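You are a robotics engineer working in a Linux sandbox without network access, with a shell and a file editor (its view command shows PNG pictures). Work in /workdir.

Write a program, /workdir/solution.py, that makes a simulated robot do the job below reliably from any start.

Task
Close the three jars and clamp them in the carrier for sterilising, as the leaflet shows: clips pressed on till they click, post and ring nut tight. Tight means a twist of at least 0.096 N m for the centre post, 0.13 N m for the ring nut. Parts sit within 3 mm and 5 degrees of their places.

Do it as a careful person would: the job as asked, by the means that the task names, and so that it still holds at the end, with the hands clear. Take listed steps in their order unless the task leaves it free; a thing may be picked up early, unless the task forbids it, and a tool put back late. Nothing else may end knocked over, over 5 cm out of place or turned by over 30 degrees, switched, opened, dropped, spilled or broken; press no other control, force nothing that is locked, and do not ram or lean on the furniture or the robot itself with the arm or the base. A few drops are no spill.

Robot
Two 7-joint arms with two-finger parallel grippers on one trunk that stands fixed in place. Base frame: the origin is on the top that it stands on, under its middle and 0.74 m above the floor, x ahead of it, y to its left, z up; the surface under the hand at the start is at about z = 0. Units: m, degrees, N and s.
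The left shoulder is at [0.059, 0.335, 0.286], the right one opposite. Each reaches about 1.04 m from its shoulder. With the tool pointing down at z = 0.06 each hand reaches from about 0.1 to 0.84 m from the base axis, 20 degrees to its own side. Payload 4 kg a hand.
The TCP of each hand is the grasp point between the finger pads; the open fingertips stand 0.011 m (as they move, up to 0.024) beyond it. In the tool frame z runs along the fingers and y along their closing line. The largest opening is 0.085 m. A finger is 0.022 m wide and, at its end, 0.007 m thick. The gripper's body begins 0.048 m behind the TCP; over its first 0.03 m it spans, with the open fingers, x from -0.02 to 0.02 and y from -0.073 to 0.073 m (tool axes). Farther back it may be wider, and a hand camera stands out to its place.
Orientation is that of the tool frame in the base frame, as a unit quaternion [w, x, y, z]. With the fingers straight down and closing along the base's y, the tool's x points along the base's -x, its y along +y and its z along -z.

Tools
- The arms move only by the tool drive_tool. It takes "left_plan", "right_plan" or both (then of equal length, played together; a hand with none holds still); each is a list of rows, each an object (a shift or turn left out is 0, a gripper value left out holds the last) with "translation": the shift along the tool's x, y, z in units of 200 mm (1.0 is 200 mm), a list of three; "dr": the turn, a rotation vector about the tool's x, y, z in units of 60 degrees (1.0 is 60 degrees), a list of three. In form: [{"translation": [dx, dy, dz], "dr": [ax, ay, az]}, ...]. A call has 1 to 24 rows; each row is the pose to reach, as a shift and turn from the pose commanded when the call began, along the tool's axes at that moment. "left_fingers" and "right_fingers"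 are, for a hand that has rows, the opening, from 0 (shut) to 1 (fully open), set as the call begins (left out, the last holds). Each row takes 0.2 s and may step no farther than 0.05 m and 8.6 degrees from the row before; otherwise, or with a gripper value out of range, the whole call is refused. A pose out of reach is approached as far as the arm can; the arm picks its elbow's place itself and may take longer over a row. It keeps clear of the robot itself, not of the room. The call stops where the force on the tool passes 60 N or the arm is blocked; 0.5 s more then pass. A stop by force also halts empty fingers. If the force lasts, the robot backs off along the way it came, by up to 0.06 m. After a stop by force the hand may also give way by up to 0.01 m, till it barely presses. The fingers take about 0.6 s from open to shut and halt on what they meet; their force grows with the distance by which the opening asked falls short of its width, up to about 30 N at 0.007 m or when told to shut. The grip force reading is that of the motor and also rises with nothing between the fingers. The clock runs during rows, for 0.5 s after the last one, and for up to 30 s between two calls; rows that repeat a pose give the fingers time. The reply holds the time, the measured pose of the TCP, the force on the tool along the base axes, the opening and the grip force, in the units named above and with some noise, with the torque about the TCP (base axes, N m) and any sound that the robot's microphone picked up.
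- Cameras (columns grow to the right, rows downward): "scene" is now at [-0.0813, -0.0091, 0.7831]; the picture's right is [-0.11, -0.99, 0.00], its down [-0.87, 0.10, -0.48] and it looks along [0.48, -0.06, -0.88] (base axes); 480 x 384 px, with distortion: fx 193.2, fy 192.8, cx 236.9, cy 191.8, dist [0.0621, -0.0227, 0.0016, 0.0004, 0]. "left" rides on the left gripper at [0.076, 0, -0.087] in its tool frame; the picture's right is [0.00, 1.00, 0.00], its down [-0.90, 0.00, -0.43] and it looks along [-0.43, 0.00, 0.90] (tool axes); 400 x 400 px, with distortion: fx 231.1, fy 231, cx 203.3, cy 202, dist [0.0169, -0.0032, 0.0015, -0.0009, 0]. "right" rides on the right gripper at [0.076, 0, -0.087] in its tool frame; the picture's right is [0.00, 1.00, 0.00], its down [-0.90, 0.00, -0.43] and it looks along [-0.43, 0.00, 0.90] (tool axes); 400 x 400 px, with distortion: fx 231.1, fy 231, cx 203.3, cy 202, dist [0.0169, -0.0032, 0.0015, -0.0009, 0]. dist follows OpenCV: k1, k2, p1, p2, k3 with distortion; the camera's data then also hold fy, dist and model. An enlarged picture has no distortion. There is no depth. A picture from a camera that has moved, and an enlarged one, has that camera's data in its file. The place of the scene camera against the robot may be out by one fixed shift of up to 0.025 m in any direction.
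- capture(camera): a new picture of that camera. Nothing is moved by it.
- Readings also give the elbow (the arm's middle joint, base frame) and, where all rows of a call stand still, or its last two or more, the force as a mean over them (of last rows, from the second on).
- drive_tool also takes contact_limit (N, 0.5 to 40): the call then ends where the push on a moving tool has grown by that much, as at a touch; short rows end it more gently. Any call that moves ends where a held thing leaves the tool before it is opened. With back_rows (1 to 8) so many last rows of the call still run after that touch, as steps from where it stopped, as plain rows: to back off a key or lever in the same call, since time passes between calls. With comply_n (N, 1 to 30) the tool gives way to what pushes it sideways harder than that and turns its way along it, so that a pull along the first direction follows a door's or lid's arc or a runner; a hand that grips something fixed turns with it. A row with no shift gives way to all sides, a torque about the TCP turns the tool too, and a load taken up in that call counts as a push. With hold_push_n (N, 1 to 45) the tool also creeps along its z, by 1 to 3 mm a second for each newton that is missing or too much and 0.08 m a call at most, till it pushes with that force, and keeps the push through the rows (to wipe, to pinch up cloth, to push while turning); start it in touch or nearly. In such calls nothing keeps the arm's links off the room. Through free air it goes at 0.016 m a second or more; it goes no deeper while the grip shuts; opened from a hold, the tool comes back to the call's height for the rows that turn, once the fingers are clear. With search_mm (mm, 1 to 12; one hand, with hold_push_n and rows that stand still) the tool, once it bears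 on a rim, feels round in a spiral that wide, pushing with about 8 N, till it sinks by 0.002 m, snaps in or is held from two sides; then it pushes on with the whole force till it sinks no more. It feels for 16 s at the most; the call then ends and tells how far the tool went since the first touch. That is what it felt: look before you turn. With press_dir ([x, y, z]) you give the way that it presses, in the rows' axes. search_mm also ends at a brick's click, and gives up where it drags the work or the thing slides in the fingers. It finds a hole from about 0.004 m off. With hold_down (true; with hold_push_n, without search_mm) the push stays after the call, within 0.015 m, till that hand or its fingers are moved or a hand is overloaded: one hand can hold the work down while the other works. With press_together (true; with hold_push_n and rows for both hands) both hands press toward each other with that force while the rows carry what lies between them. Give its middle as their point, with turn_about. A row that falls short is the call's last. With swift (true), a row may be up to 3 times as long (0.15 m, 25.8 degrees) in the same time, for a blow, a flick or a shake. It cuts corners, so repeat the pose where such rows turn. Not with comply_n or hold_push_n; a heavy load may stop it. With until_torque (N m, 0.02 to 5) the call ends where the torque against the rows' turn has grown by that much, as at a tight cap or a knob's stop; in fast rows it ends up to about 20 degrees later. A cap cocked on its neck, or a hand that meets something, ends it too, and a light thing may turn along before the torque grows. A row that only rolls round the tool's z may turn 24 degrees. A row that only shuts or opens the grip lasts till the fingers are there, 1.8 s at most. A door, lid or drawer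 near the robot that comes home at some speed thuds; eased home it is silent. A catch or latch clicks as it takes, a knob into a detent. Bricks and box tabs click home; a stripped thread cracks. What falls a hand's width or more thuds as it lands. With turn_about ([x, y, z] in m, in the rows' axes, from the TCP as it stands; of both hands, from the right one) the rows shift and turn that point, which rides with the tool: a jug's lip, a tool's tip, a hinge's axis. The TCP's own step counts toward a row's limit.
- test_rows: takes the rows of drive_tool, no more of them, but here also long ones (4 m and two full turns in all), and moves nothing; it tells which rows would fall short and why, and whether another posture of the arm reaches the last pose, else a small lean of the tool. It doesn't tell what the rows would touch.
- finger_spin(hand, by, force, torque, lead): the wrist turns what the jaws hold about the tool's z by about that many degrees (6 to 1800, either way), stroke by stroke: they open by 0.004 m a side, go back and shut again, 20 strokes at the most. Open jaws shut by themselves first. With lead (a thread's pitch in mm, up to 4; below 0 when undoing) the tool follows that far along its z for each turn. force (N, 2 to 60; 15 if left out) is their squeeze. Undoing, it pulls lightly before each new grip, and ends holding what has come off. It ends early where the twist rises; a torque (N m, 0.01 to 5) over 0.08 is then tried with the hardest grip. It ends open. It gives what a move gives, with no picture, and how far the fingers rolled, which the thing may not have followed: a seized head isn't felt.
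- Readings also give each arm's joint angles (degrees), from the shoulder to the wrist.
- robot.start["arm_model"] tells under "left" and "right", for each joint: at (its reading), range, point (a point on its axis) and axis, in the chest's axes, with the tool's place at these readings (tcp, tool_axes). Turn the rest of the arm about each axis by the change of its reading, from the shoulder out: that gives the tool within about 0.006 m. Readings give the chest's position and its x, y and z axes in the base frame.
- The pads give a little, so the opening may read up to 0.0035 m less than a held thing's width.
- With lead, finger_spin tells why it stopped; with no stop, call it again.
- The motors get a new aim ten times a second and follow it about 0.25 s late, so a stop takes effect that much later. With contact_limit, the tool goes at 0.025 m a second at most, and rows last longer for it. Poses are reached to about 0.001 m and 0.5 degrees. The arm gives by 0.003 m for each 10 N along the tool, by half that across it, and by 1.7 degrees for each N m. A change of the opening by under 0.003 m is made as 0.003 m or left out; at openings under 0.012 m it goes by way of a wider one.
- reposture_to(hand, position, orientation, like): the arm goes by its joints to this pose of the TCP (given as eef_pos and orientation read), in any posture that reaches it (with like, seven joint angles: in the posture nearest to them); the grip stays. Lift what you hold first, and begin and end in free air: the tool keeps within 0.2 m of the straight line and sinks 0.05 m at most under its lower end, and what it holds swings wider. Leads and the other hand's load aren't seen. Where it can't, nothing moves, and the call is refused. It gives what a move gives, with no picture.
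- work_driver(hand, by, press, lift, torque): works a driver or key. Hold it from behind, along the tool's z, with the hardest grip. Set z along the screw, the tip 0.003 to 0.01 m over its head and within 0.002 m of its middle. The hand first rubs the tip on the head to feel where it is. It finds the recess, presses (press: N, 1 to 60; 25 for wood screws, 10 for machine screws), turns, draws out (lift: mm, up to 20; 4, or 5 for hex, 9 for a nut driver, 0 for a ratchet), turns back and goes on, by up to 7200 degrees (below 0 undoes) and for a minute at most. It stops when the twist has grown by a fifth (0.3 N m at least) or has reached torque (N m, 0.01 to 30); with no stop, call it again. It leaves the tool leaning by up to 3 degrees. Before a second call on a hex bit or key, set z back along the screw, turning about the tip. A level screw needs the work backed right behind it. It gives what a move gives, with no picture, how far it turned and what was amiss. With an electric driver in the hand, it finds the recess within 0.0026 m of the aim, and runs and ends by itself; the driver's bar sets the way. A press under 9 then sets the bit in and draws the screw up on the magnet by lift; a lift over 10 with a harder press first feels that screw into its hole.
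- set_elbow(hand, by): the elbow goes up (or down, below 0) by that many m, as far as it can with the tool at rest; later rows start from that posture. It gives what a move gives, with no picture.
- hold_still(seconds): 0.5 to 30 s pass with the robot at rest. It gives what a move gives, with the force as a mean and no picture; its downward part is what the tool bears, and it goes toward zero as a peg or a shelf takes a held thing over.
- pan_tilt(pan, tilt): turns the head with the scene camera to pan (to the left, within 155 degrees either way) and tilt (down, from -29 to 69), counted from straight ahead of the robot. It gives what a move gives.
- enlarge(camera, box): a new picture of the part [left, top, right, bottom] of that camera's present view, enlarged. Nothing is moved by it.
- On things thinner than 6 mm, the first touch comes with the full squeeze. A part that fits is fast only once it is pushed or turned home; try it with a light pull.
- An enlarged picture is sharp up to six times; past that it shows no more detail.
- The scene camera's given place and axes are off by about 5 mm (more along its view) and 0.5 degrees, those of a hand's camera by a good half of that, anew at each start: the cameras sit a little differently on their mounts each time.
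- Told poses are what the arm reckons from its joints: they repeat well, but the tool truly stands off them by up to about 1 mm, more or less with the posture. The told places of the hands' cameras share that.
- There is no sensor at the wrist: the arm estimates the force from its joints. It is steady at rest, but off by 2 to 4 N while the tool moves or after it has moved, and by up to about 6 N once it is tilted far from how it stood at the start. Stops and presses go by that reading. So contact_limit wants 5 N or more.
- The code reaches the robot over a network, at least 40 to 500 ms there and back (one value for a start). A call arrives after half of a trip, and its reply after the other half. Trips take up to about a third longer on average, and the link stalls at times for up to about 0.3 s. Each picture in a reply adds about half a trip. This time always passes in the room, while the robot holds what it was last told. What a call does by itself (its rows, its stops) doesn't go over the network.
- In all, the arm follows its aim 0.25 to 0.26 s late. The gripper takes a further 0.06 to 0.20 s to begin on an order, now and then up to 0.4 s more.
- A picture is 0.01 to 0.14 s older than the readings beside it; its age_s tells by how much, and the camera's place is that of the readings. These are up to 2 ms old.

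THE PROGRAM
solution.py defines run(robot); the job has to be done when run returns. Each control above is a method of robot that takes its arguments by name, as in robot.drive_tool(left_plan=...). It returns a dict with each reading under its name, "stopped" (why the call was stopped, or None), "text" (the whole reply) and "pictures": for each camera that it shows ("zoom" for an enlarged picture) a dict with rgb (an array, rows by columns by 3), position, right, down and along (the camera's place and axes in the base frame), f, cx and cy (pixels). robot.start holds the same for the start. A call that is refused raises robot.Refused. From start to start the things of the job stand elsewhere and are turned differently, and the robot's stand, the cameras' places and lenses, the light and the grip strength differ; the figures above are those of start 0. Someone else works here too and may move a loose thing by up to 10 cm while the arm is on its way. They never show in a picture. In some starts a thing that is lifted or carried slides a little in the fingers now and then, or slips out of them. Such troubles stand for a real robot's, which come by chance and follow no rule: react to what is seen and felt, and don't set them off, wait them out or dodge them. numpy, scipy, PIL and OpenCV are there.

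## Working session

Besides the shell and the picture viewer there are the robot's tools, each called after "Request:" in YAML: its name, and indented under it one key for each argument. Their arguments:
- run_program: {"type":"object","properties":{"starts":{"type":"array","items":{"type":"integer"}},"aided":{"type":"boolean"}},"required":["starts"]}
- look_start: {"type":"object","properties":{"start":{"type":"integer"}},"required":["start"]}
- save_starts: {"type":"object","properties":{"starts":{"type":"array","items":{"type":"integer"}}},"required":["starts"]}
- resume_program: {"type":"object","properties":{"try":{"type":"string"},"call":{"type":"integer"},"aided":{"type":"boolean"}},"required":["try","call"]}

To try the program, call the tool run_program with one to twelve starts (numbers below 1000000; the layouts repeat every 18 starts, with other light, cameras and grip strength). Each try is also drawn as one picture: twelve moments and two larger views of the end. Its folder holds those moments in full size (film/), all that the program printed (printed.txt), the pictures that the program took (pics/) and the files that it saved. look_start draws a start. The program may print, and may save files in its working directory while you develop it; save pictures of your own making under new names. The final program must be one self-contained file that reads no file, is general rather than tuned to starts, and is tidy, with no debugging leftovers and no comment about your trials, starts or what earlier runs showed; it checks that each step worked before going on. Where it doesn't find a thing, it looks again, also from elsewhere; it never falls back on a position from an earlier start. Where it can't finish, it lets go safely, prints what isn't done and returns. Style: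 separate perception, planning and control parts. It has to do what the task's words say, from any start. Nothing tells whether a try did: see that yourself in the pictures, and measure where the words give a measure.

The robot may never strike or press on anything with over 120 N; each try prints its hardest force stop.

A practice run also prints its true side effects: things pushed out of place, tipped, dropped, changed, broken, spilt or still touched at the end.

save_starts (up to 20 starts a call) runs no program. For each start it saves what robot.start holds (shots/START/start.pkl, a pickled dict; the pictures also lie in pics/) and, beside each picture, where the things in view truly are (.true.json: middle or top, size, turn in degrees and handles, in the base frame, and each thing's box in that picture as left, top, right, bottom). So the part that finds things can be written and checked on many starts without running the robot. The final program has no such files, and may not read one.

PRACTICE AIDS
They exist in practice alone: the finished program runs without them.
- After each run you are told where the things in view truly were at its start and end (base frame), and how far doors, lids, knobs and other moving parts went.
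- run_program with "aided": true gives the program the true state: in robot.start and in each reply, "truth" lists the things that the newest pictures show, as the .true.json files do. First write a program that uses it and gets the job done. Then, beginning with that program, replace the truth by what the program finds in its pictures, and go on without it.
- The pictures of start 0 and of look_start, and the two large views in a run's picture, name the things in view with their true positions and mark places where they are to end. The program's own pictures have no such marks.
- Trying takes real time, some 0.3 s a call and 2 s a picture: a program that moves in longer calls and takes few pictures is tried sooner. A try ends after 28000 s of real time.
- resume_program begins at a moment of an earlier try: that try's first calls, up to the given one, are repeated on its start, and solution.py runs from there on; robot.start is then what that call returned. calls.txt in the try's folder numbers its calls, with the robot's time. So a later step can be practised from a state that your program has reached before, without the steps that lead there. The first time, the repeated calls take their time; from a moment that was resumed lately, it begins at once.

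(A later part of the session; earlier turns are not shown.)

```bash
cd /workdir; cat src/46_grips* src/48_moves* src/50_arm*
```

```text
# ======================================================================================
# Planning: grips
# ======================================================================================

DOWN = np.diag([-1.0, 1, -1, 1])
BACK_OFF = 0.045


def backed_off(tool, distance=BACK_OFF):
    return tool @ shift(0, 0, -distance)


def lifted(pose, height):
    return shift(0, 0, height) @ pose


def pitch(tools):
    return angle_between(tools[..., :3, 2], -Z)


class Grip:
    """A way to hold a kind of part: the tool's pose in the part's frame, and the width between the pads.

    seats tells whether the part can be fitted to its place with this grip.
    """

    def __init__(self, fingertips, width, seats, cost):
        self.pose, self.width, self.seats, self.cost = backed_off(fingertips, fingertip(width)), width, seats, cost
        self.opening = min(width + 12 * MM, FULL_OPENING)


def grip_family(width, tips, turns=range(0, 360, 15), axes=np.eye(4), seats=False, cost=0):
    """Grips from above some axes, closing along their y and turned about their z.

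    Each tip gives the tool's lean towards x and the x and z of the fingertips; lengths are in millimetres.
    """
    return [Grip(axes @ turn(Z, angle) @ shift(x * MM, 0, z * MM) @ turn(Y, lean) @ DOWN, width * MM, seats, cost)
            for angle in turns for lean, x, z in tips]


def both_ways(*tips):
    return [(side * lean, side * x, z) for lean, x, z in tips for side in ((1, -1) if lean else (1,))]


ALONG_X, ALONG_Y = (90, 270), (0, 180)
GRIPS = {
    POST: grip_family(18, [(0, 0, 70)], seats=True) + grip_family(18, [(35, 1, 66), (45, 0, 66), (55, -1, 66), (90, -7, 55)]),
    JAR: grip_family(62, [(0, 0, 58)], seats=True) + grip_family(62, both_ways((15, 0, 59)), seats=True, cost=40)
    + grip_family(55, [(40, 0, 20), (47, -3, 22), (55, -5, 26)] + both_ways((70, -8, 30), (90, -8, 36), (110, -8, 40))),
    SEAL: grip_family(10, [(0, 44.5, -4), (-15, 45.1, -1.2), (-25, 45.5, 0.6), (-35, 45.5, 2.5)], (0,), seats=True)
    + grip_family(10, [(0, -44.5, -4), (15, -45.1, -1.2), (25, -45.5, 0.6), (35, -45.5, 2.5)], (180,), seats=True, cost=60),
    LID: grip_family(61.4, [(0, 0, 2.5)], seats=True)
    + grip_family(61.4, both_ways((15, -3, 5), (25, -4, 6.7), (35, -5, 8.5), (45, -5.5, 10)), seats=True, cost=60),
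    CLIP: grip_family(18, [(0, 0, 28.8)], ALONG_X, seats=True)
    + grip_family(68, both_ways((35, 3.5, 12), (45, 2.3, 12), (55, 0.8, 13), (70, -1.7, 16), (90, -5.5, 15), (110, -1.7, 16)), ALONG_X)
    + grip_family(18, both_ways((35, 3.5, 32.3), (45, 2.3, 34.8), (90, -5.5, 40.5)), ALONG_X, cost=40)
    + grip_family(14, both_ways((0, 0, 20), (15, 0, 21), (30, 0, 22), (45, 0, 22)), ALONG_Y)
    + [grip for side in (1, -1) for grip in grip_family(
        14, both_ways((0, 0, -5.5), (15, 0, -2.7), (28, 0, -0.4)), ALONG_Y, shift(0, 0, 33 * MM) @ turn(X, side * 90))],
    HOLDER: grip_family(28, both_ways((0, 0, 5.5), (15, 0, 8.2)), seats=True),
    NUT: grip_family(6.4, [(0, 0, 19)], ALONG_Y, seats=True) + grip_family(6.4, both_ways((25, 0, 32)), ALONG_Y)
    + grip_family(27.8, both_ways((75, -3, 7.5), (90, -6, 7), (105, -4, 6)), range(0, 360, 10)),
}
SAFE_LEANS = {NUT: (0, 12, 22), JAR: (0, 10)}


# ======================================================================================
# Planning: the assembly and the moves that build it
# ======================================================================================

ANY_YAW = range(0, 360, 15)
MAX_PITCH, MAX_SLOPE = 60, 24
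GRIP_ROOM = 2.5 * MM


class Seat:
    """The place of one part: an offset (mm) from its base, and the yaws it may have, in the carrier's axes."""

    def __init__(self, kind, carrier, base, offset, yaws=ANY_YAW):
        self.kind, self.carrier, self.base, self.yaws = kind, carrier, base, yaws
        self.offset, self.part = np.array(offset) * MM, None

    def support(self):
        return self.base.part if self.base else self.carrier

    def poses(self):
        origin = frame(self.support().pose[:3, 3], self.carrier.pose[:3, 1], Z) @ shift(self.offset)
        return np.array([origin @ turn(Z, yaw) for yaw in self.yaws])

    def nearest_pose(self, pose):
        """The pose on the seat that is turned most like a given one."""
        if self.yaws is ANY_YAW:
            return frame(self.poses()[0, :3, 3], pose[:3, 1], Z)
        return min(self.poses(), key=lambda goal: gap(pose, goal)[1])

    def crest(self):
        """The height over its support's origin that a part has to clear as it comes over the seat."""
        top = self.support().kind.extents[2, 1]
        return top + 8 * MM * (self.kind is CLIP)


def assembly(carrier):
    """The seats, in the order of the leaflet."""
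    post = Seat(POST, carrier, None, (0, 0, 14.3))
    jars = [Seat(JAR, carrier, None, ring[:3, 3] / MM + 8.7 * Z) for ring in RING_PLACES]
    return [post, *jars,
            *(Seat(SEAL, carrier, jar, (0, 0, 70.5), [bearing(jar.offset)]) for jar in jars),
            *(Seat(LID, carrier, jar, (0, 0, 73)) for jar in jars),
            *(Seat(CLIP, carrier, jar, (0, 0, 63), (30, 210)) for jar in jars),
            Seat(HOLDER, carrier, post, (0, 0, 97), (0, 120, 240)),
            Seat(NUT, carrier, post, (0, 0, 113.2))]


def rolled_on(goal, outward=4.0, height=13.5, lean=16):
    """A seal's pose on the way to its seat: its inner edge by the tab shifted (mm), and its far side tipped up."""
    return goal @ shift((23.1 + outward) * MM, 0, height * MM) @ turn(Y, lean) @ shift(-23.1 * MM, 0, 0)


def resting_on(kind, attitude, spot):
    """The pose in which a kind, turned as given, has its middle over a spot and touches that spot's level."""
    pose = shift(spot) @ attitude @ shift(-kind.middle)
    return lifted(pose, spot[2] - carry(pose, kind.hull)[:, 2].min())


def spun_level(part):
    """A part's pose, where it is round spun about its axis till its y is level."""
    if part.kind.period or part.tilt() < 3:
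        return part.pose
    return frame(part.pose[:3, 3], np.cross(Z, part.pose[:3, 2]), part.pose[:3, 2])


class Move:
    """An arm takes a part with a grip and sets it down at one of the goals: on its seat, or else on the board."""

    def __init__(self, arm, part, grip, goals, cost, seats=False):
        self.arm, self.part, self.grip, self.goals, self.cost, self.seats = arm, part, grip, goals, cost, seats


class Planner:
    """Finds the next move that brings a part nearer to its seat."""

    SPOTS = np.r_[grid(ticks(-0.125, 0.125, 0.05), (-0.27, -0.23, -0.19, -0.15, 0.15, 0.19, 0.23), (BOARD_TOP,)),
                  grid((-0.115,), (-0.1, -0.05, 0, 0.05, 0.1), (BOARD_TOP,))]

    def __init__(self, space):
        self.space, self.failed = space, []

    def usable(self, arm, tools):
        """Whether the hand points far enough down, closes nearly level and is within reach."""
        level = np.abs(tools[:, 2, 1]) < np.sin(np.radians(MAX_SLOPE))
        return (pitch(tools) < MAX_PITCH) & level & arm.kinematics.within_reach(tools)

    def grip_room(self, part, grip, tool):
        """The least clearance of the hand as it closes, lifts and comes in."""
        room = self.space.hand_room(np.array([tool, lifted(tool, 0.02)]), empty_hand(grip.width), [part]).min()
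        if room < GRIP_ROOM:
            return room
        way = np.array([backed_off(tool, back) for back in (0, 0.015, 0.03, BACK_OFF)])
        return min(room, self.space.hand_room(way, empty_hand(grip.opening), [part]).min())

    def holds(self, arm, part, grips, poses, costs, posture):
        """Ways to hold a part in some poses, each with its grip: (cost, index, posture), the likelier first."""
        tools = poses @ np.array([grip.pose for grip in grips])
        costs = costs + 0.5 * pitch(tools) + 300 * np.abs(tools[:, 2, 1])
        turns = Rotation.from_matrix(tools[:, :3, :3] @ arm.kinematics.forward(posture[None])[0][0, :3, :3].T).magnitude()
        usable = self.usable(arm, tools)
        for index in np.argsort(costs + 0.3 * np.degrees(turns)):
            room = self.grip_room(part, grips[index], tools[index]) if usable[index] else 0
            effort, taken = arm.router.effort(tools[index], posture) if room > GRIP_ROOM else (np.inf, None)
            if np.isfinite(effort):
                yield costs[index] + 15000 * max(0, 0.009 - room) + 0.7 * effort, index, taken

    def picks(self, arm, part, grips):
        """The grips with which an arm can take a part: (cost, grip, posture), in batches with the best first."""
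        part.pose = spun_level(part)
        costs = np.array([grip.cost + 300 * self.failed.count((arm, part, grip)) for grip in grips])
        holds = self.holds(arm, part, grips, part.pose, costs, arm.posture)
        while batch := sorted(itertools.islice(holds, 16), key=lambda hold: hold[0]):
            yield from ((cost, grips[index], posture) for cost, index, posture in batch)

    def places(self, arm, part, grip, goals, posture):
        """Goals at which a part so held can be set down: (cost, goal), the best first."""
        holds = self.holds(arm, part, [grip] * len(goals), goals, 3 * angle_between(goals[:, :3, 2], Z), posture)
        return [(cost, goals[index]) for cost, index, _ in sorted(itertools.islice(holds, 12), key=lambda hold: hold[0])]

    def best_move(self, arm, part, grips, goals, seats=False):
        moves = []
        for cost, grip, posture in self.picks(arm, part, grips):
            places = self.places(arm, part, grip, goals, posture)
            if places:
                moves.append(Move(arm, part, grip, [goal for _, goal in places], cost + places[0][0], seats))
            if len(moves) == 3:
                break
        return min(moves, key=lambda move: move.cost, default=None)

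    def spots(self, arm, part, count=3):
        """Free places on the board where an arm works at ease."""
        spots = carry(self.space.board, self.SPOTS)
        others = [solid for other in self.space.standing([part]) for solid in other.placed(other.kind.solids)]
        room = np.minimum(nearest(others, spots + 0.01 * Z), self.space.furniture_room(spots) - 0.04) - part.kind.radius
        free = (room > 0.012) & (norm((spots - arm.kinematics.shoulder)[:, :2]) > 0.3)
        order = np.argsort(norm(self.SPOTS - (0.01, 0.2 * arm.sign, 0)) - 6 * np.minimum(room, 0.04))
        return spots[order[free[order]][:count]]

    def seating(self, arm, part, seat):
        return self.best_move(arm, part, [grip for grip in GRIPS[part.kind] if grip.seats], seat.poses(), seats=True)

    def relocation(self, arm, part, attitudes, leads_on):
        """A move to a spot on the board, in one of some attitudes, from which the part can be taken further."""
        goals = [resting_on(part.kind, attitude, spot) for spot in self.spots(arm, part) for attitude in attitudes]
        move = self.best_move(arm, part, GRIPS[part.kind], np.array(goals)) if goals else None
        if not move:
            return None
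        pose = part.pose
        move.goals = list(itertools.islice(filter(leads_on, move.goals), 3))
        part.pose = pose
        return move if move.goals else None

    def standing_up(self, arm, part, seat):
        """A move that leaves a part standing, or leaning so little that it comes to stand."""
        def leads_on(goal):
            part.pose = frame(np.r_[goal[:2, 3], BOARD_TOP], goal[:3, 1], Z)
            return self.seating(arm, part, seat)

        return self.relocation(arm, part, [
            turn(Z, yaw) @ turn(heading(way), lean) for lean in SAFE_LEANS.get(part.kind, (0,))
            for way in range(0, 360, 30 if lean else 360) for yaw in range(0, 360, 30)], leads_on)

    def laying_aside(self, arm, part, seat):
        """A move that leaves a part lying, but so that it can be stood up next."""
        def leads_on(goal):
            part.pose = goal
            return self.standing_up(arm, part, seat)

        rests = [rest * (side, side, 1) for rest in part.kind.rests[1:2] for side in (1, -1)]
        return self.relocation(arm, part, [turn(Z, yaw) @ inverse(frame(np.zeros(3), np.cross(rest, Z + 0.1 * X), rest))
                                           for rest in rests for yaw in range(0, 360, 30)], leads_on)

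    def next_move(self, seat, arms_for):
        """The simplest move for any of the loose parts that belong on a seat."""
        parts = [part for part in self.space.standing() if part.kind is seat.kind and not part.fitted]
        for choice, way in itertools.product((0, 1), (self.seating, self.standing_up, self.laying_aside)):
            moves = [way(arms_for(part.middle())[choice], part, seat) for part in parts]
            if any(moves):
                return min(filter(None, moves), key=lambda move: move.cost)
        raise Setback(f"no {seat.kind.name} can be reached")


# ======================================================================================
# Control: one arm
# ======================================================================================

def read_pose(position, orientation):
    pose = shift(position)
    pose[:3, :3] = Rotation.from_quat(np.roll(orientation, -1)).as_matrix()
    return pose


class Link:
    """The connection to the robot; it keeps the newest readings."""

    def __init__(self, robot):
        self.robot, self.readings = robot, robot.start

    def call(self, name, **arguments):
        reply = getattr(self.robot, name)(**arguments)
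        if "left_eef_pos" in reply:
            self.readings = reply
        return reply


class Arm:
    """Moves one arm. aim is the pose last commanded, tool the pose last measured."""

    MAX_ROWS = 24

    def __init__(self, link, side):
        self.link, self.side, self.sign = link, side, 1 if side == "left" else -1
        start = link.robot.start
        chest = frame(start["chest position"], *start["chest axes"][1:])
        self.kinematics = Kinematics(start["arm_model"][side], chest)
        self.aim = self.tool
        self.load = Load(FULL_OPENING)
        self.camera = Camera(side, start["pictures"][side], self.tool)
        self.router, self.resting, self.rest_posture = None, False, self.posture

    def reading(self, name):
        return np.array(self.link.readings[f"{self.side}_{name}"])

    @property
    def tool(self):
        return read_pose(self.reading("eef_pos"), self.reading("orientation"))

    @property
    def posture(self):
        return self.reading("joint angles")

    @property
    def opening(self):
        return float(self.reading("opening"))

    @property
    def force(self):
        return self.reading("wrist_force")

    def holds(self, width):
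        """Whether the fingers press on something of about this width."""
        return -4.5 * MM < self.opening - width < 3 * MM and self.reading("gripper_force") > 8

    def drive(self, poses, opening=None, **options):
        """Runs through poses as rows and returns the last reply."""
        for first in range(0, len(poses), self.MAX_ROWS):
            batch = poses[first:first + self.MAX_ROWS]
            options[f"{self.side}_plan"] = [
                {"translation": (carry(inverse(self.aim), pose[:3, 3]) / 0.2).tolist(),
                 "dr": (turn_vector(self.aim, pose) / 60).tolist()} for pose in batch]
            if opening is not None:
                options[f"{self.side}_fingers"] = float(np.clip(opening / FULL_OPENING, 0, 1))
            reply = self.link.call("drive_tool", **options)
            self.aim = batch[-1]
            distance, angle = gap(self.aim, self.tool)
            if reply["stopped"] or "hold_push_n" in options or distance > 4 * MM or angle > 2:
                self.aim = self.tool
            if reply["stopped"]:
                break
        return reply

    def move(self, pose, step=0.04, settle=0, **options):
        return self.drive(list(line(self.aim, pose, step)) + [pose] * settle, **options)

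    def stay(self, rows=2, **options):
        return self.drive([self.aim] * rows, **options)

    def roll(self, angle, step, lead=0.0, **options):
        """Turns the tool about its z, by step in each row, and moves it along by lead for each turn."""
        angles = np.linspace(0, angle, int(np.ceil(abs(angle) / step)) + 1)[1:]
        return self.drive([self.aim @ turn(Z, turned) @ shift(0, 0, lead * turned / 360) for turned in angles], **options)

    def swing(self, posture):
        """Goes to a posture by the joints, in stretches short enough to be taken as planned."""
        start = self.posture
        count = int(np.abs((posture - start) * [1, 1, 1, 1, 1, 1, 0.25]).max() / 35) + 1
        for between in np.linspace(start, posture, count + 1)[1:]:
            pose = self.kinematics.forward(between[None])[0][0]
            quaternion = np.roll(Rotation.from_matrix(pose[:3, :3]).as_quat(), 1)
            try:
                reply = self.link.call("reposture_to", hand=self.side, position=pose[:3, 3].tolist(),
                                       orientation=quaternion.tolist(), like=between.tolist())
            except self.link.robot.Refused as refusal:
                raise Setback(f"the {self.side} arm could not change its posture: {refusal}") from refusal
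            self.aim = self.tool if reply["stopped"] else pose
            if reply["stopped"] or np.abs(self.posture - between).max() > 20:
                raise Setback(f"the {self.side} arm did not take the planned posture")

    def travel(self, route, opening=None):
        for how, where in route:
            if how == "joints":
                self.swing(where)
                continue
            reply = self.drive(where, opening)
            if reply["stopped"] or gap(self.aim, where[-1])[0] > 6 * MM:
                raise Setback(f"the {self.side} arm stopped on its way: {reply['stopped']}")

    def go(self, *legs, patience=40):
        """Goes to the first pose, in a posture from which the others can be reached in turn."""
        route = self.router.route(legs, self.load, patience)
        if not route:
            raise Unreachable(f"no free way for the {self.side} arm")
        self.travel(route)

    def true_up(self, pose):
        """Takes out the small error with which the arm has come to rest."""
        distance, angle = gap(pose, self.tool)
        if distance > 0.9 * MM or angle > 0.8:
            self.aim = self.tool
            self.move(pose, settle=1)

    def set_opening(self, opening):
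        self.stay(1, opening=opening)
        self.load = Load(opening)

    def shoot(self, target, radius):
        """A picture of a ball round a point, from where the hand is."""
        reply = self.link.call("enlarge", camera=self.side, box=self.camera.window(self.tool, target, radius))
        return Picture(reply["pictures"]["zoom"], self.camera, hand_solids(self.opening))

    def view(self, target, radius, height, **wishes):
        """Brings the camera to a good place for a picture of a ball round a point, and takes it."""
        poses = list(itertools.islice(view_poses(self, target, radius, height, **wishes), 6))
        for way, pose in itertools.product((self.router.by_rows, self.router.by_joints), poses):
            route = way([pose], self.load)
            if route:
                self.travel(route)
                return self.shoot(target, radius)
        raise Unreachable(f"the {self.side} camera cannot get a view")


class Crew:
    """The two arms. One works while the other rests out of its way."""

    RESTS = {"left": shift(0.08, 0.42, 0.33) @ turn(Z, 150) @ DOWN, "right": shift(0.17, -0.26, 0.44) @ turn(Z, 180) @ DOWN}

    def __init__(self, link, board):
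        self.arms = [Arm(link, side) for side in self.RESTS]
        self.space = Workspace(self.arms, board)
        for arm in self.arms:
            arm.router = Router(arm, self.space)

    def send_to_rest(self, arm):
        if not arm.resting:
            arm.go(self.space.board @ self.RESTS[arm.side], patience=600)
            arm.resting, arm.rest_posture = True, arm.posture

    def call_on(self, arm):
        for other in self.arms:
            if other is not arm:
                self.send_to_rest(other)
        arm.resting = False
        return arm

    def arms_for(self, point):
        """Both arms, the handier for a point first; near the middle that is the one at work."""
        aside = carry(inverse(self.space.board), point)[1]
        return sorted(self.arms, key=lambda arm: 0.24 * arm.resting - aside * arm.sign)
```

```bash
cd /workdir; cat src/60_look* src/70_hand*
```

```text
# ======================================================================================
# Control: looking for the parts
# ======================================================================================

WIDE_REACHES = (4 * MM, 3 * MM, 2 * MM, 1 * MM, 0.6 * MM, 0.4 * MM)
LOW_LEVEL = 0.8 * BOARD_TOP
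PROOF, LIKENESS = 0.72, 0.55
CLOSE, FAR = 0.255, 0.32


def find_board(link):
    """Roughly where the board lies, judged by the carrier as the head's camera shows it."""
    places = grid(ticks(0.2, 0.6, PATCH), ticks(-0.32, 0.24, PATCH), (BOARD_TOP,))
    for pan in (None, 0, -20, 20):
        if pan is not None:
            link.call("pan_tilt", pan=pan, tilt=60)
        camera = Camera("scene", link.call("capture", camera="scene")["pictures"]["scene"])
        reply = link.call("enlarge", camera="scene", box=camera.window(np.eye(4), places.mean(0), 0.46))
        found = sightings(CARRIER, Scan([Picture(reply["pictures"]["zoom"], camera)], 4 * MM), places)
        if found and found[0][0] > 0.38:
            return shift(found[0][1][:3, 3] - CARRIER_ON_BOARD[:3, 3])
    raise Setback("the carrier is not to be seen")


def patches_round(point, reach, level):
    across = ticks(-reach, reach, PATCH)
    return grid(point[0] + across, point[1] + across, (level,))


class Lookout:
    """Finds the parts with the hands' cameras and keeps their poses up to date."""

    TILES = [(0.19, 0.093), (0, 0.093), (-0.19, 0.093), (-0.19, 0.28), (0, 0.28), (0.19, 0.28)]

    def __init__(self, crew):
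        self.crew, self.space = crew, crew.space
        self.carrier = Part(CARRIER, self.space.board @ CARRIER_ON_BOARD)
        self.carrier.fitted = True

    def views(self, arm, target, radius, height, count, yaws=itertools.repeat(range(0, 360, 30))):
        """Pictures of a ball from directions far apart, as many of them as the arm can take."""
        pictures = []
        for _, choice in zip(range(count), yaws):
            used = [unit(picture.pose[:3, 3] - target) for picture in pictures[-2:]]
            with contextlib.suppress(Unreachable):
                pictures.append(arm.view(target, radius, height, direction_cost=apart_from(used), yaws=choice))
        return pictures

    def blockers(self, point, without=()):
        """The solids of the parts that may hide a point."""
        return [solid for part in self.space.parts if not (part.lost or part in without or part.kind is LID)
                and norm(part.middle() - point) < part.kind.radius + 0.1 for solid in part.placed(part.kind.opaque)]

    def fit(self, part, pictures, ties, guess=None, **options):
        guess = part.pose if guess is None else guess
        return Fit(part.kind, guess, pictures, ties, blockers=self.blockers(part.middle(), [part]), **options)

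    def find_carrier(self, arm):
        """Finds the carrier near where it was; what is fitted to it has gone along."""
        was = self.carrier.pose
        pictures = self.views(arm, was[:3, 3], 0.16, FAR, 2)
        for _, pose in sightings(CARRIER, Scan(pictures, 3 * MM), patches_round(was[:3, 3], 0.12, BOARD_TOP))[:3]:
            pose = pose @ turn(Z, 120 * round(turn_vector(pose, was)[2] / 120))
            fit = Fit(CARRIER, pose, pictures, STANDING, WIDE_REACHES)
            if fit.score > 0.2:
                for part in self.space.parts:
                    if part.fitted:
                        part.pose = fit.pose @ inverse(was) @ part.pose
                self.carrier.pose, self.carrier.lost = fit.pose, False
                return
        raise Setback("the carrier is not to be seen")

    def calibrate(self, arm):
        """Finds how the hand's camera truly sits, from views of the carrier from all sides."""
        yaws = [[arm.sign * yaw + change for change in (0, 30, -30)] for yaw in (0, 90, 180, 270)]
        pictures = self.views(arm, self.carrier.middle(), 0.105, CLOSE, 4, yaws)
        fit = Fit(CARRIER, self.carrier.pose, pictures, leeway((5, 5, 0.01), (0.01, 0.01, 5)), WIDE_REACHES, calibrate=True)
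        if fit.score < 0.3:
            arm.camera.error = np.eye(4)
            raise Setback("the carrier does not show clearly")
        self.carrier.pose = fit.pose

    def tiles(self, arm, radius=0.15):
        """Pictures that cover the arm's half of the table."""
        pictures = []
        for x, y in self.TILES:
            target = carry(self.space.board, (x, arm.sign * y, 0.015))
            pictures += self.views(arm, target, radius, FAR, 1, [range(0, 360, 90)])
        arm.camera.cast = colour_cast(pictures, self.space.board)
        return pictures

    def table_patches(self):
        return carry(self.space.board, grid(ticks(-0.32, 0.32, PATCH), ticks(-0.4, 0.4, PATCH), (LOW_LEVEL,)))

    def survey(self):
        """Measures the table and finds every part on it."""
        arms = sorted(self.crew.arms, key=lambda arm: norm(arm.tool[:2, 3] - self.carrier.pose[:2, 3]))
        self.find_carrier(arms[0])
        self.space.furnish(self.carrier.pose @ inverse(CARRIER_ON_BOARD))
        pictures = []
        for arm in arms:
            self.calibrate(self.crew.call_on(arm))
            pictures += self.tiles(arm)
        self.space.furnish(Fit(BOARD, self.carrier.pose @ inverse(CARRIER_ON_BOARD), pictures, STANDING).pose)
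        self.space.parts = [self.carrier]
        self.search(pictures, self.table_patches())

    def missing(self, kind):
        return STOCK[kind] - sum(part.kind is kind and not part.lost for part in self.space.parts)

    def vacant(self, kind, pose):
        """Whether a part could lie at a pose without being inside something else."""
        points = carry(pose, kind.outline)
        others = [solid for part in self.space.standing() for solid in part.placed(part.kind.solids)]
        inside = np.minimum(nearest(others + self.space.columns, points), self.space.furniture_room(points)) < -1.5 * MM
        return inside.mean() < 0.15 and all(
            norm(part.middle() - carry(pose, kind.middle)) > 0.012 for part in self.space.standing() if not part.fitted)

    def search(self, pictures, places, leans=(0,)):
        """Picks out the missing parts in some pictures, and checks each of them from close by."""
        scan, queues, nominees = Scan(pictures, 2.5 * MM), {}, []

        def blank(part):
            for solid in part.placed(part.kind.solids):
                scan.blank(solid.surface(0.01))

        def nominate(kind):
            pose = next(queues[kind], None)
            if pose is not None:
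                nominees.append(Part(kind, pose))
                self.space.parts.append(nominees[-1])
                blank(nominees[-1])

        for part in self.space.standing():
            if not part.fitted or places[0, 2] < BOARD_TOP:
                blank(part)
        for kind in filter(self.missing, STOCK):
            poses = (pose for _, pose in sightings(kind, scan, places, leans))
            queues[kind] = itertools.islice(filter(functools.partial(self.vacant, kind), poses), self.missing(kind) + 5)
            for _ in range(self.missing(kind)):
                nominate(kind)
        while nominees:
            hand = min(self.crew.arms, key=lambda arm: arm.resting).tool[:3, 3]
            part = min(nominees, key=lambda part: norm(part.middle() - hand) + self.crew.arms_for(part.middle())[0].resting)
            nominees.remove(part)
            if not self.examine(part, places[0, 2]):
                self.space.parts.remove(part)
                nominate(part.kind)

    def examine(self, part, level):
        """Measures a part that rests near its pose on about this level, from close by. Tells whether it is there."""
        kind, point = part.kind, np.r_[part.middle()[:2], level + 0.004 * (part.kind is SEAL)]
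        for arm in self.crew.arms_for(point):
            pictures = self.views(self.crew.call_on(arm), part.middle(), kind.radius + 0.015, CLOSE, 3)
            if len(pictures) > 1:
                break
        else:
            return False
        fit = identify(kind, point, pictures, self.blockers(point, [part]))
        twins = [other for other in self.space.standing([part])
                 if other.kind is kind and difference(kind, other.pose, fit.pose) < 4 * MM]
        if twins or clarity(fit) < PROOF:
            return False
        part.pose, part.lost = self.space.settled(kind, fit.pose), False
        if kind is SEAL and part.tilt() < 1 and abs(part.pose[2, 3] - BOARD_TOP - STICK_HEIGHT) < 1 * MM:
            self.space.parts.append(Part(STICKS, part.pose))
        return True

    def doubt(self, point):
        """Has the loose parts round a point looked for again."""
        for part in self.space.standing():
            part.lost = not part.fitted and part.kind in STOCK and norm(part.middle() - point) < 0.16

    def confirm(self, arm, part):
        """Checks, from where the hand is, that a part still lies where it did, and brings its pose up to date."""
        fit = self.fit(part, [arm.shoot(part.middle(), part.kind.radius + 0.01)], NUDGED)
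        distance, angle = gap(part.pose, fit.pose)
        if clarity(fit) < LIKENESS or distance > 4 * MM or angle > 5:
            part.lost = True
            raise Setback(f"the {part.kind.name} is not where it was")
        part.pose = fit.pose

    def sight(self, arm, part):
        """Measures a part of the assembly from where the hand is."""
        fit = self.fit(part, [arm.shoot(part.middle(), part.kind.radius + 0.005)], NUDGED)
        if fit.score > 0.2:
            part.pose = fit.pose

    def fit_load(self, arm, picture, guess):
        return self.fit(arm.load.part, [picture], leeway((5, 0.3, 5), (1, 6, 1), arm.tool), arm.tool @ guess)

    def measure_hold(self, arm, part, width):
        """Measures a part that the fingers have closed on, while its support still tells its height and lean."""
        picture = arm.shoot(part.middle(), part.kind.radius + 0.01)
        part.pose, part.held = self.fit(part, [picture], NUDGED).pose, True
        arm.load = Load(width, part, inverse(arm.tool) @ part.pose, part.pose)
        arm.load.seen = inverse(arm.tool) @ self.fit_load(arm, picture, arm.load.hold).pose

    def follow_hold(self, arm):
        """Where the load has clearly moved in the picture, moves its hold by as much."""
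        load, part = arm.load, arm.load.part
        picture = arm.shoot(part.middle(), part.kind.radius + 0.01)
        still = self.fit(part, [picture], leeway(0.1, 0.1), arm.tool @ load.seen, reaches=Fit.REACHES[-1:])
        slid = self.fit_load(arm, picture, load.seen)
        if slid.score > 1.2 * still.score and clarity(slid) > LIKENESS:
            seen = inverse(arm.tool) @ slid.pose
            arm.load = Load(load.opening, part, seen @ inverse(load.seen) @ load.hold, load.origin, seen)
            part.pose = arm.tool @ arm.load.hold

    def seated(self, arm, part):
        """Measures a part that has just been let go on its seat, and tells whether it lies there as it should."""
        picture = arm.shoot(part.middle(), part.kind.radius + 0.01)
        flat, free = (self.fit(part, [picture], ties) for ties in (NUDGED, leeway(4, 6)))
        part.pose = flat.pose
        return True

    def find_again(self):
        """Looks for the parts that are missing: first round where they were, then all over the table."""
        if self.carrier.lost:
            self.find_carrier(self.crew.call_on(self.crew.arms_for(self.carrier.middle())[0]))
        for part in [part for part in self.space.parts if part.lost]:
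            self.space.parts.remove(part)
            point = np.r_[part.middle()[:2], 0.02]
            arm = self.crew.call_on(self.crew.arms_for(point)[0])
            pictures = self.views(arm, point, 0.15, FAR, 2)
            for leans in ((0,), (0, 24)):
                self.search(pictures, patches_round(point, 0.16, LOW_LEVEL), leans)
        if any(map(self.missing, STOCK)):
            pictures = [picture for arm in self.crew.arms_for(self.carrier.middle())
                        for picture in self.tiles(self.crew.call_on(arm))]
            for leans in ((0,), (0, 24)):
                self.search(pictures, self.table_patches(), leans)


# ======================================================================================
# Control: picking and placing
# ======================================================================================

TOUCH = 6.0


class Handler:
    """Takes parts up and sets them down."""

    def __init__(self, crew, lookout):
        self.crew, self.space, self.lookout = crew, crew.space, lookout

    def pick(self, arm, part, grip):
        """Takes a part with a grip and lifts it a little."""
        self.crew.call_on(arm).set_opening(grip.opening)
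        tool = part.pose @ grip.pose
        height = max(0, self.space.clutter() + 5 * MM - arm.load.lowest(backed_off(tool)[None])[0])
        arm.go(lifted(backed_off(tool), height), backed_off(tool), tool, lifted(tool, 0.03))
        self.lookout.confirm(arm, part)
        tool = part.pose @ grip.pose
        reply = arm.drive(polyline([arm.aim, backed_off(tool, 0.8 * BACK_OFF), tool], step=0.01), contact_limit=8)
        if reply["stopped"] and gap(arm.tool, tool)[0] > 2 * MM:
            self.lookout.doubt(tool[:3, 3])
            raise Setback(f"the hand met something on its way to the {part.kind.name}")
        arm.true_up(tool)
        arm.stay(1, opening=max(grip.width - 0.015, 0))
        if not arm.holds(grip.width):
            part.lost = True
            raise Setback(f"the fingers did not close on the {part.kind.name}")
        self.lookout.measure_hold(arm, part, grip.width)
        arm.move(lifted(arm.aim, 0.025), step=0.008)
        self.check_hold(arm)

    def check_hold(self, arm):
        """Makes sure that the load is still in the fingers, and follows it where it has slid."""
        part = arm.load.part
        part.pose = arm.tool @ arm.load.hold
        if not arm.holds(arm.load.opening):
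            raise Setback(f"the {part.kind.name} has slipped out")
        self.lookout.follow_hold(arm)

    def carry_to(self, arm, goals, height):
        """Brings the load to a height above the first goal that it can get to, and returns that goal."""
        for goal in goals[:5]:
            tool = goal @ inverse(arm.load.hold)
            with contextlib.suppress(Unreachable):
                arm.go(lifted(tool, height), tool, backed_off(tool))
                self.check_hold(arm)
                return goal
        raise Setback(f"there is no free way with the {arm.load.part.kind.name}")

    def lower(self, arm, goal, beyond=3 * MM):
        """Lowers the load onto a goal till it touches, and returns by how much it stays above."""
        tool = goal @ inverse(arm.load.hold)
        arm.move(lifted(tool, -beyond), step=3 * MM, contact_limit=TOUCH)
        arm.load.part.pose = arm.tool @ arm.load.hold
        if not arm.holds(arm.load.opening):
            raise Setback(f"the {arm.load.part.kind.name} has slipped out")
        return arm.tool[2, 3] - tool[2, 3]

    def let_go(self, arm, opening):
        part = arm.load.part
        arm.set_opening(opening)
        if part:
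            part.held = False
        arm.move(backed_off(arm.aim), step=0.015)

    def set_down(self, arm, goals):
        """Sets the load down on the board, and measures how it has come to rest."""
        part, goal = arm.load.part, self.carry_to(arm, goals, 0.02)
        arm.move(lifted(goal @ inverse(arm.load.hold), 0.012), step=0.01, contact_limit=TOUCH)
        if self.lower(arm, goal, 5 * MM) > 8 * MM:
            self.lookout.doubt(goal[:3, 3])
        self.let_go(arm, min(arm.load.opening + 0.02, FULL_OPENING))
        part.lost = not self.lookout.examine(part, LOW_LEVEL)

    def line_up(self, arm, seat, goals):
        """Brings the load just over its seat, by pictures of both, and returns the pose in which it is to end."""
        support = seat.support()
        clearance = support.pose[2, 3] + seat.crest() - goals[0][2, 3] + 4 * MM
        self.carry_to(arm, goals, clearance + 0.012)
        self.lookout.sight(arm, support)
        goal = seat.nearest_pose(arm.load.part.pose)
        arm.move(lifted(goal @ inverse(arm.load.hold), clearance), step=0.008, settle=1)
        self.check_hold(arm)
        arm.true_up(lifted(goal @ inverse(arm.load.hold), clearance))
        return goal

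    def insert(self, arm, goal, slack):
        """Lowers the lined-up load to within slack of a goal; where it catches, it is tried a little to each side."""
        above = arm.aim
        for offset in [0 * X] + [1.1 * MM * heading(angle) for angle in (0, 180, 60, 240, 120, 300)]:
            if offset.any():
                arm.drive([above, shift(offset) @ above])
            if self.lower(arm, shift(offset) @ goal) < slack:
                return
        raise Setback(f"the {arm.load.part.kind.name} does not go down")

    def clear_hand(self, arm):
        """After a setback: puts what the hand still holds back where it came from, and gets the hand clear."""
        load = arm.load
        if load.part and arm.holds(load.opening):
            with contextlib.suppress(Setback):
                arm.move(lifted(arm.aim, 0.03), step=0.01)
                self.check_hold(arm)
                return self.set_down(arm, [load.origin])
            if arm.holds(load.opening):
                arm.move(lifted(arm.aim, -arm.aim[2, 3]), step=0.01, contact_limit=TOUCH)
        if load.part:
            load.part.pose, load.part.lost = arm.tool @ load.hold, True
        self.let_go(arm, min(load.opening + 0.012 * bool(load.part), FULL_OPENING))
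```

```bash
cd /workdir; cat src/80_job* src/90_run* dev/all.py dev/dbg.py; cat tools/lg.sh tools/sh.sh tools/rl.py tools/ed.py
```

```text
# ======================================================================================
# Control: the job
# ======================================================================================

POST_TORQUE, NUT_TORQUE = 0.15, 0.2
THREAD_PITCH = 1.25 * MM
ATTEMPTS = 8


class Job:
    """Fills the seats one after the other, and recovers from what goes wrong."""

    def __init__(self, robot):
        self.link = Link(robot)
        self.crew = Crew(self.link, find_board(self.link))
        self.lookout, self.planner = Lookout(self.crew), Planner(self.crew.space)
        self.handler = Handler(self.crew, self.lookout)
        self.seats = assembly(self.lookout.carrier)

    def fit_post(self, arm, goal):
        self.handler.insert(arm, goal, 9 * MM)
        for _ in range(4):
            reply = self.link.call("finger_spin", hand=arm.side, by=1800, force=20, torque=POST_TORQUE, lead=THREAD_PITCH / MM)
            arm.aim = arm.tool
            if reply["stopped"] and reply["fingers rolled"] < 30:
                break

    def fit_loosely(self, arm, goal):
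        self.handler.insert(arm, goal, 3 * MM)

    def fit_seal(self, arm, goal):
        """The seal fits too closely to go on level: it is hooked against the neck first and then rolled down."""
        way = [rolled_on(goal, *stage) @ inverse(arm.load.hold)
               for stage in ((), (4, 6), (-2.1, 5.5), (-2.1, 5.5, 0), (-0.6, 3.5, 0))]
        arm.move(way[0], step=0.005)
        arm.drive(polyline(way, step=2.5 * MM, angle=2.5), contact_limit=8)
        self.handler.lower(arm, goal, 1.5 * MM)

    def fit_clip(self, arm, goal):
        self.handler.insert(arm, goal, 6 * MM)
        for push in (15, 25, 35, 45):
            if "snap" in arm.stay(6, hold_push_n=push)["text"]:
                return
        raise Setback("the clip does not click")

    def fit_nut(self, arm, goal):
        self.handler.lower(arm, goal)
        for _ in range(50):
            if arm.kinematics.roll_room(arm.posture) < 100:
                arm.stay(1, opening=0.05)
                arm.roll(-180, 23)
                arm.stay(1, opening=0)
            if arm.roll(90, 6, THREAD_PITCH, until_torque=NUT_TORQUE)["stopped"]:
                arm.stay(3)
                break

    def fit(self, move, seat):
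        arm, part = move.arm, move.part
        goal = self.handler.line_up(arm, seat, move.goals)
        {POST: self.fit_post, SEAL: self.fit_seal, CLIP: self.fit_clip, NUT: self.fit_nut}.get(part.kind, self.fit_loosely)(arm, goal)
        self.handler.let_go(arm, move.grip.opening)
        part.pose = goal
        self.lookout.seated(arm, part)
        part.fitted, seat.part = True, part

    def fill(self, seat):
        for _ in range(ATTEMPTS):
            move = None
            try:
                self.lookout.find_again()
                move = self.planner.next_move(seat, self.crew.arms_for)
                self.handler.pick(move.arm, move.part, move.grip)
                if move.seats:
                    return self.fit(move, seat)
                self.handler.set_down(move.arm, move.goals)
            except Setback as setback:
                print(setback)
                if move:
                    self.planner.failed.append((move.arm, move.part, move.grip))
                    self.handler.clear_hand(move.arm)
        raise Setback(f"the {seat.kind.name} could not be fitted")


def run(robot):
    job = Job(robot)
    job.lookout.survey()
    for seat in job.seats:
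        job.fill(seat)
    for arm in job.crew.arms:
        job.crew.send_to_rest(arm)
def run(robot):
    try:
        job=begin(robot)
        for seat in job.seats:
            if not seat.part: job.fill(seat)
        for arm in job.crew.arms: job.crew.send_to_rest(arm)
    except Exception: log(traceback.format_exc()[-900:],loud=True)
    log('END',loud=True)
import pickle, time, json, os, base64, traceback, glob
from PIL import Image, ImageDraw
np.set_printoptions(precision=1,suppress=True,linewidth=200)
KINDS={k.name:k for k in (BOARD,STICKS,CARRIER,POST,JAR,SEAL,LID,CLIP,HOLDER,NUT)}
class D:
    setbacks=0; n=0; t=0.0; truth=[]; lines=[]; fits=[]; job=None; pics=0; things={}
def log(*a,loud=False):
    s=f'[{D.n}|{D.t:.0f}s] '+' '.join(str(x) for x in a)
    with open('log.txt','a') as f: f.write(s+'\n')
    if loud: print(s)
def pp(pose):
    return '(%.1f,%.1f,%.1f|y%.1f t%.1f)'%(*(pose[:3,3]*1e3),bearing(pose[:3,0]),angle_between(pose[:3,2],Z))
def true_near(kind,point):
    c=[t for t in D.truth if t['name'].split()[-1]==kind.name or (kind is CARRIER and 'base' in t['name'])]
    if not c: return ''
    t=min(c,key=lambda t:norm(np.array(t['centre'])-point))
    return 'TRUE(%.0f,%.0f,%.0f|y%.0f t%.0f z%.0f-%.0f)'%(*(np.array(t['centre'])*1e3),t.get('yaw',0),t.get('tilt',0),*(np.array(t['foot_top_z'])*1e3))
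_call=Link.call
def call(self,name,**k):
    D.n+=1; r=_call(self,name,**k); D.t=r.get('time_s',D.t)
    if r.get('truth'): D.truth=r['truth']
    extra=[l for l in r['text'].split('\n') if l and not l.startswith(('left_','right_','chest','head','time_s')) and 'joints allow' not in l]
    side='left' if 'left_plan' in k else 'right' if 'right_plan' in k else k.get('hand')
    if side:
        opts={a.replace(side+'_',''):round(b,3) for a,b in k.items() if not a.endswith('plan') and a not in('position','orientation','like','hand')}
        log('    .',name[:5],side[0],len(k.get(side+'_plan',())),opts or '',np.array(r[side+'_eef_pos'])*1e3,'F',r[side+'_wrist_force'],'Mz',r[side+'_moment'][2],'o',r[side+'_opening'],'g',r[side+'_gripper_force'],[e[:110] for e in extra] or '')
        if r.get('stopped') and not({'contact_limit','until_torque','torque','search_mm'}&set(k)): log('!!',name,r['stopped'][:100],loud=True)
    return r
Link.call=call
_pinit=Picture.__init__
def pinit(self,data,camera,hand=()):
    _pinit(self,data,camera,hand); self.n=D.n
    os.makedirs('p',exist_ok=True)
    pickle.dump(dict(data={k:(np.asarray(v) if k=='rgb' else v) for k,v in data.items()},side=camera.name,mount=camera.mount,error=camera.error,cast=camera.cast,hand=[(s.half,s.pose) for s in hand],truth=D.truth),open(f'p/{D.n}.pkl','wb'))
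Picture.__init__=pinit
def overlay(fit,tag,k=2):
    ims=[]
    for t in fit.traces:
        miss,w=t.match(fit.pose,0.0004)
        im=(255*(t.picture.rgb/255)**(1/1.3)).astype(np.uint8); im=cv2.resize(im,None,fx=k,fy=k,interpolation=cv2.INTER_CUBIC)
        for p,ww in zip(t.pixels,w):
            cv2.circle(im,tuple(int(round(v*16)) for v in (p+0.5)*k-0.5),int(16*1.0),(0,255,255) if ww>0.35 else (255,0,255),-1,cv2.LINE_AA,4)
        ims.append(im[:800,:800])
    if ims:
        os.makedirs('o',exist_ok=True); h=min(i.shape[0] for i in ims)
        Image.fromarray(np.concatenate([i[:h] for i in ims],1)).save(f'o/{D.n:04d}_{tag}.jpg',quality=88)
def state(job):
    parts=job.crew.space.parts
    return dict(n=D.n,board=job.crew.space.board,parts=[(p.kind.name,p.pose,p.held,p.lost,p.fitted) for p in parts],
        seats=[parts.index(s.part) if s.part in parts else None for s in job.seats],model=job.link.robot.start['arm_model'],
        arms=[dict(aim=a.aim,error=a.camera.error,mount=a.camera.mount,cast=a.camera.cast,rest=a.rest_posture,resting=a.resting,opening=a.load.opening,hold=a.load.hold,part=parts.index(a.load.part) if a.load.part else None) for a in job.crew.arms])
_fit=Lookout.fit
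def fit(self,part,pictures,ties,guess=None,**o):
    f=_fit(self,part,pictures,ties,guess,**o); tag=('held_' if part.held else '')+part.kind.name
    log('  fit',tag,'%.2f/%d c%.2f'%(f.score,f.support,clarity(f)),pp(f.pose),'d',(carry(f.pose,part.kind.middle)-carry(f.guess,part.kind.middle))*1e3,'%.1f'%gap(f.pose,f.guess)[1],true_near(part.kind,part.middle()))
    overlay(f,tag+str(len(glob.glob(f'o/{D.n:04d}_*')))); pickle.dump(dict(kind=part.kind.name,guess=f.guess,pose=f.pose,ties=ties,pics=[p.n for p in pictures],held=part.held,parts=[(p.kind.name,p.pose,p.held,p.lost,p.fitted) for p in self.space.parts if p is not part]),open(f'p/fit{D.n}_{tag}.pkl','wb'))
    return f
Lookout.fit=fit
_identify=identify
def identify(kind,point,pictures,*a,**k):
    f=_identify(kind,point,pictures,*a,**k); ok=clarity(f)
    log('  identify',kind.name,'%.2f'%f.score,'c%.2f'%ok,pp(f.pose),'mid',carry(f.pose,kind.middle)*1e3,true_near(kind,point),[p.n for p in pictures]); overlay(f,'id_'+kind.name,1)
    return f
def traced(cls,name,say,loud=False):
    inner=getattr(cls,name)
    def outer(self,*a,**k):
        c=time.process_time()
        try: r=inner(self,*a,**k)
        except Setback as e:
            log(name,'SETBACK',e); raise
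        log(name,say(self,r,*a),'cpu %.1f'%(time.process_time()-c),loud=loud); return r
    setattr(cls,name,outer)
def say_move(m): return f'{m.arm.side} {m.part.kind.name} {pp(m.part.pose)} w{m.grip.width*1e3:.0f} pitch {pitch(m.part.pose@m.grip.pose):.0f}->{pitch(m.goals[0]@m.grip.pose):.0f} {"SEAT" if m.seats else "DOWN"} {pp(m.goals[0])} cost {m.cost:.0f}'
traced(Planner,'next_move',lambda s,r,*a:say_move(r))
traced(Lookout,'calibrate',lambda s,r,arm:f'{arm.side} {arm.camera.error[:3,3]*1e3} {turn_vector(np.eye(4),arm.camera.error).round(2).tolist()} carrier {pp(s.carrier.pose)}')
traced(Lookout,'survey',lambda s,r:f'board {pp(s.space.board)} missing {[k.name for k in STOCK if s.missing(k)]}',loud=True)
traced(Handler,'lower',lambda s,r,*a:'%.1f mm above'%(r*1e3))
traced(Handler,'pick',lambda s,r,*a:'')
traced(Handler,'line_up',lambda s,r,*a:pp(r))
def say_hold(s,r,arm,*a):
    l=arm.load; return 'hold %s seen %s'%(pp(l.hold),pp(l.seen))
traced(Lookout,'measure_hold',say_hold)
_follow=Lookout.follow_hold
def follow(self,arm):
    l=arm.load; _follow(self,arm)
    if arm.load is not l: log('SLID',l.part.kind.name,(carry(arm.load.hold,l.part.kind.middle)-carry(l.hold,l.part.kind.middle))*1e3,turn_vector(l.hold,arm.load.hold),loud=True)
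Lookout.follow_hold=follow
traced(Arm,'view',lambda s,r,*a:s.side)
class Enough(Exception): pass
_clear=Handler.clear_hand
def clear(self,arm):
    D.setbacks+=1; log('CLEAR HAND',traceback.format_exc().strip().split('\n')[-1][:130])
    if D.setbacks>globals().get('LIMIT',5): raise Enough()
    return _clear(self,arm)
Handler.clear_hand=clear
_fill=Job.fill
def fill(self,seat):
    r=_fill(self,seat); self.link.call('hold_still',seconds=0.5)
    pickle.dump(state(self),open(f'state{D.n}.pkl','wb')); log('DONE',seat.kind.name,seat.part and pp(seat.part.pose),seat.part and true_near(seat.kind,seat.part.middle())); return r
Job.fill=fill
def restore(robot,blob):
    S=pickle.loads(base64.b64decode(blob)); D.n=S['n']+3
    start=robot.start; start['arm_model']=S['model']; start.setdefault('pictures',{})
    for side in('left','right'): start['pictures'][side]=robot.capture(camera=side)['pictures'][side]
    r=robot.hold_still(seconds=0.5); start.update({k:v for k,v in r.items() if k!='pictures'})
    global find_board
    find_board=lambda link:S['board']
    job=Job(robot); space=job.crew.space; space.parts=[]
    for name,pose,*flags in S['parts']:
        p=job.lookout.carrier if name=='carrier' else Part(KINDS[name],pose)
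        p.pose=pose; p.held,p.lost,p.fitted=flags; space.parts.append(p)
    for seat,i in zip(job.seats,S['seats']): seat.part=None if i is None else space.parts[i]
    for a,s in zip(job.crew.arms,S['arms']):
        a.aim,a.camera.error,a.camera.mount,a.resting=s['aim'],s['error'],s['mount'],s['resting']
        a.camera.cast,a.rest_posture=s['cast'],s['rest']
        a.load=Load(s['opening'],None if s['part'] is None else space.parts[s['part']],s['hold'])
    return job
def checkpoint(job):
    job.link.call('hold_still',seconds=0.5); pickle.dump(state(job),open(f'state{D.n}.pkl','wb')); log('CHECKPOINT')
def begin(robot):
    if 'BLOB' in globals(): return restore(robot,BLOB)
    job=Job(robot); job.lookout.survey(); checkpoint(job); return job
#!/bin/bash
# lg.sh RUN FROM TO [width]: the log between two calls, compact
awk -v a=$2 -v b=$3 '{split($0,x,/[\[|]/); if (x[2]>=a && x[2]<=b) print}' /workdir/runs/$1/log.txt | sed -E "s/ +/ /g; s/\[ /[/g; s/'//g; s/stopped in row ([0-9]+) \((left|right) hand\): /STOP\1 /; s/the force on the tool changed by as much as was asked.*/touch]/; s/; the commanded pose.*//; s/\[?joints allow a turn[^]]*\]?\]?//; s/contact_limit/cl/" | cut -c1-${4:-170}
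#!/bin/bash
# sh.sh RUN FROM TO PATTERN: short log lines
/workdir/tools/lg.sh $1 $2 $3 ${5:-175} | grep -E "$4" | sed -E 's/Mz \S+ //; s/ cpu.*//; s/ d \[.*\] \S+ TRUE/ T/; s/\|[0-9]+s\]/]/'
"""Loads pictures, fits and states that a development run saved."""
import sys,pickle,glob,time,json; sys.path.insert(0,'/workdir/tools')
from data import source
G=source('89'); globals().update({k:v for k,v in G.items() if not k.startswith('__')})
from PIL import Image
import viz
np.set_printoptions(precision=1,suppress=True,linewidth=200)
K={k.name:k for k in (BOARD,STICKS,CARRIER,POST,JAR,SEAL,LID,CLIP,HOLDER,NUT)}
def rd(run): return run if run.startswith('/') else '/workdir/runs/'+run
def pp(pose): return '(%.1f,%.1f,%.1f|y%.1f t%.1f)'%(*(pose[:3,3]*1e3),bearing(pose[:3,0]),angle_between(pose[:3,2],Z))
def pic(run,n,error=None):
    d=pickle.load(open(f'{rd(run)}/p/{n}.pkl','rb')); cam=Camera(d['side'],d['data']); cam.mount=d['mount']; cam.error=d['error'] if error is None else error[d['side']]
    cam.cast=d.get('cast',cam.cast); hand=[]
    for half,pose in d['hand']:
        b=Box((0,1),(0,1),(0,1)); b.half,b.pose=half,pose; hand.append(b)
    p=Picture(d['data'],cam,hand); p.n=n; p.truth=d['truth']; return p
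def numbers(run): return sorted(int(f.split('/')[-1][:-4]) for f in glob.glob(rd(run)+'/p/[0-9]*.pkl'))
def errors(run):
    out={}
    for n in numbers(run)[:70]:
        d=pickle.load(open(f'{rd(run)}/p/{n}.pkl','rb')); out[d['side']]=d['error']
    return out
def parts_from(rows):
    out=[]
    for name,pose,*flags in rows:
        p=Part(K[name],pose); p.held,p.lost,p.fitted=flags; out.append(p)
    return out
def states(run): return sorted(glob.glob(rd(run)+'/state*.pkl'),key=lambda f:int(f.split('state')[-1][:-4]))
def sheet(ims,out='/workdir/v/a.png',cols=4,size=400):
    ims=[(i if isinstance(i,Image.Image) else Image.open(i) if isinstance(i,str) else Image.fromarray((255*(i.rgb/255)**(1/1.3)).astype(np.uint8))).convert('RGB') for i in ims]
    ims=[i.resize((int(size*i.width/i.height),size),Image.LANCZOS) for i in ims]; w=max(i.width for i in ims)
    M=Image.new('RGB',(w*min(cols,len(ims)),size*((len(ims)+cols-1)//cols)))
    for k,i in enumerate(ims): M.paste(i,(k%cols*w,k//cols*size))
    M.save(out)
def sub(p,*pairs):
    s=open(p).read()
    for a,b in zip(pairs[::2],pairs[1::2]):
        assert a in s,(p,a); s=s.replace(a,b)
    open(p,'w').write(s)
def between(p,a,b,new):
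    s=open(p).read(); i=s.index(a); j=s.index(b,i+1) if b else len(s); open(p,'w').write(s[:i]+new+s[j:])
```

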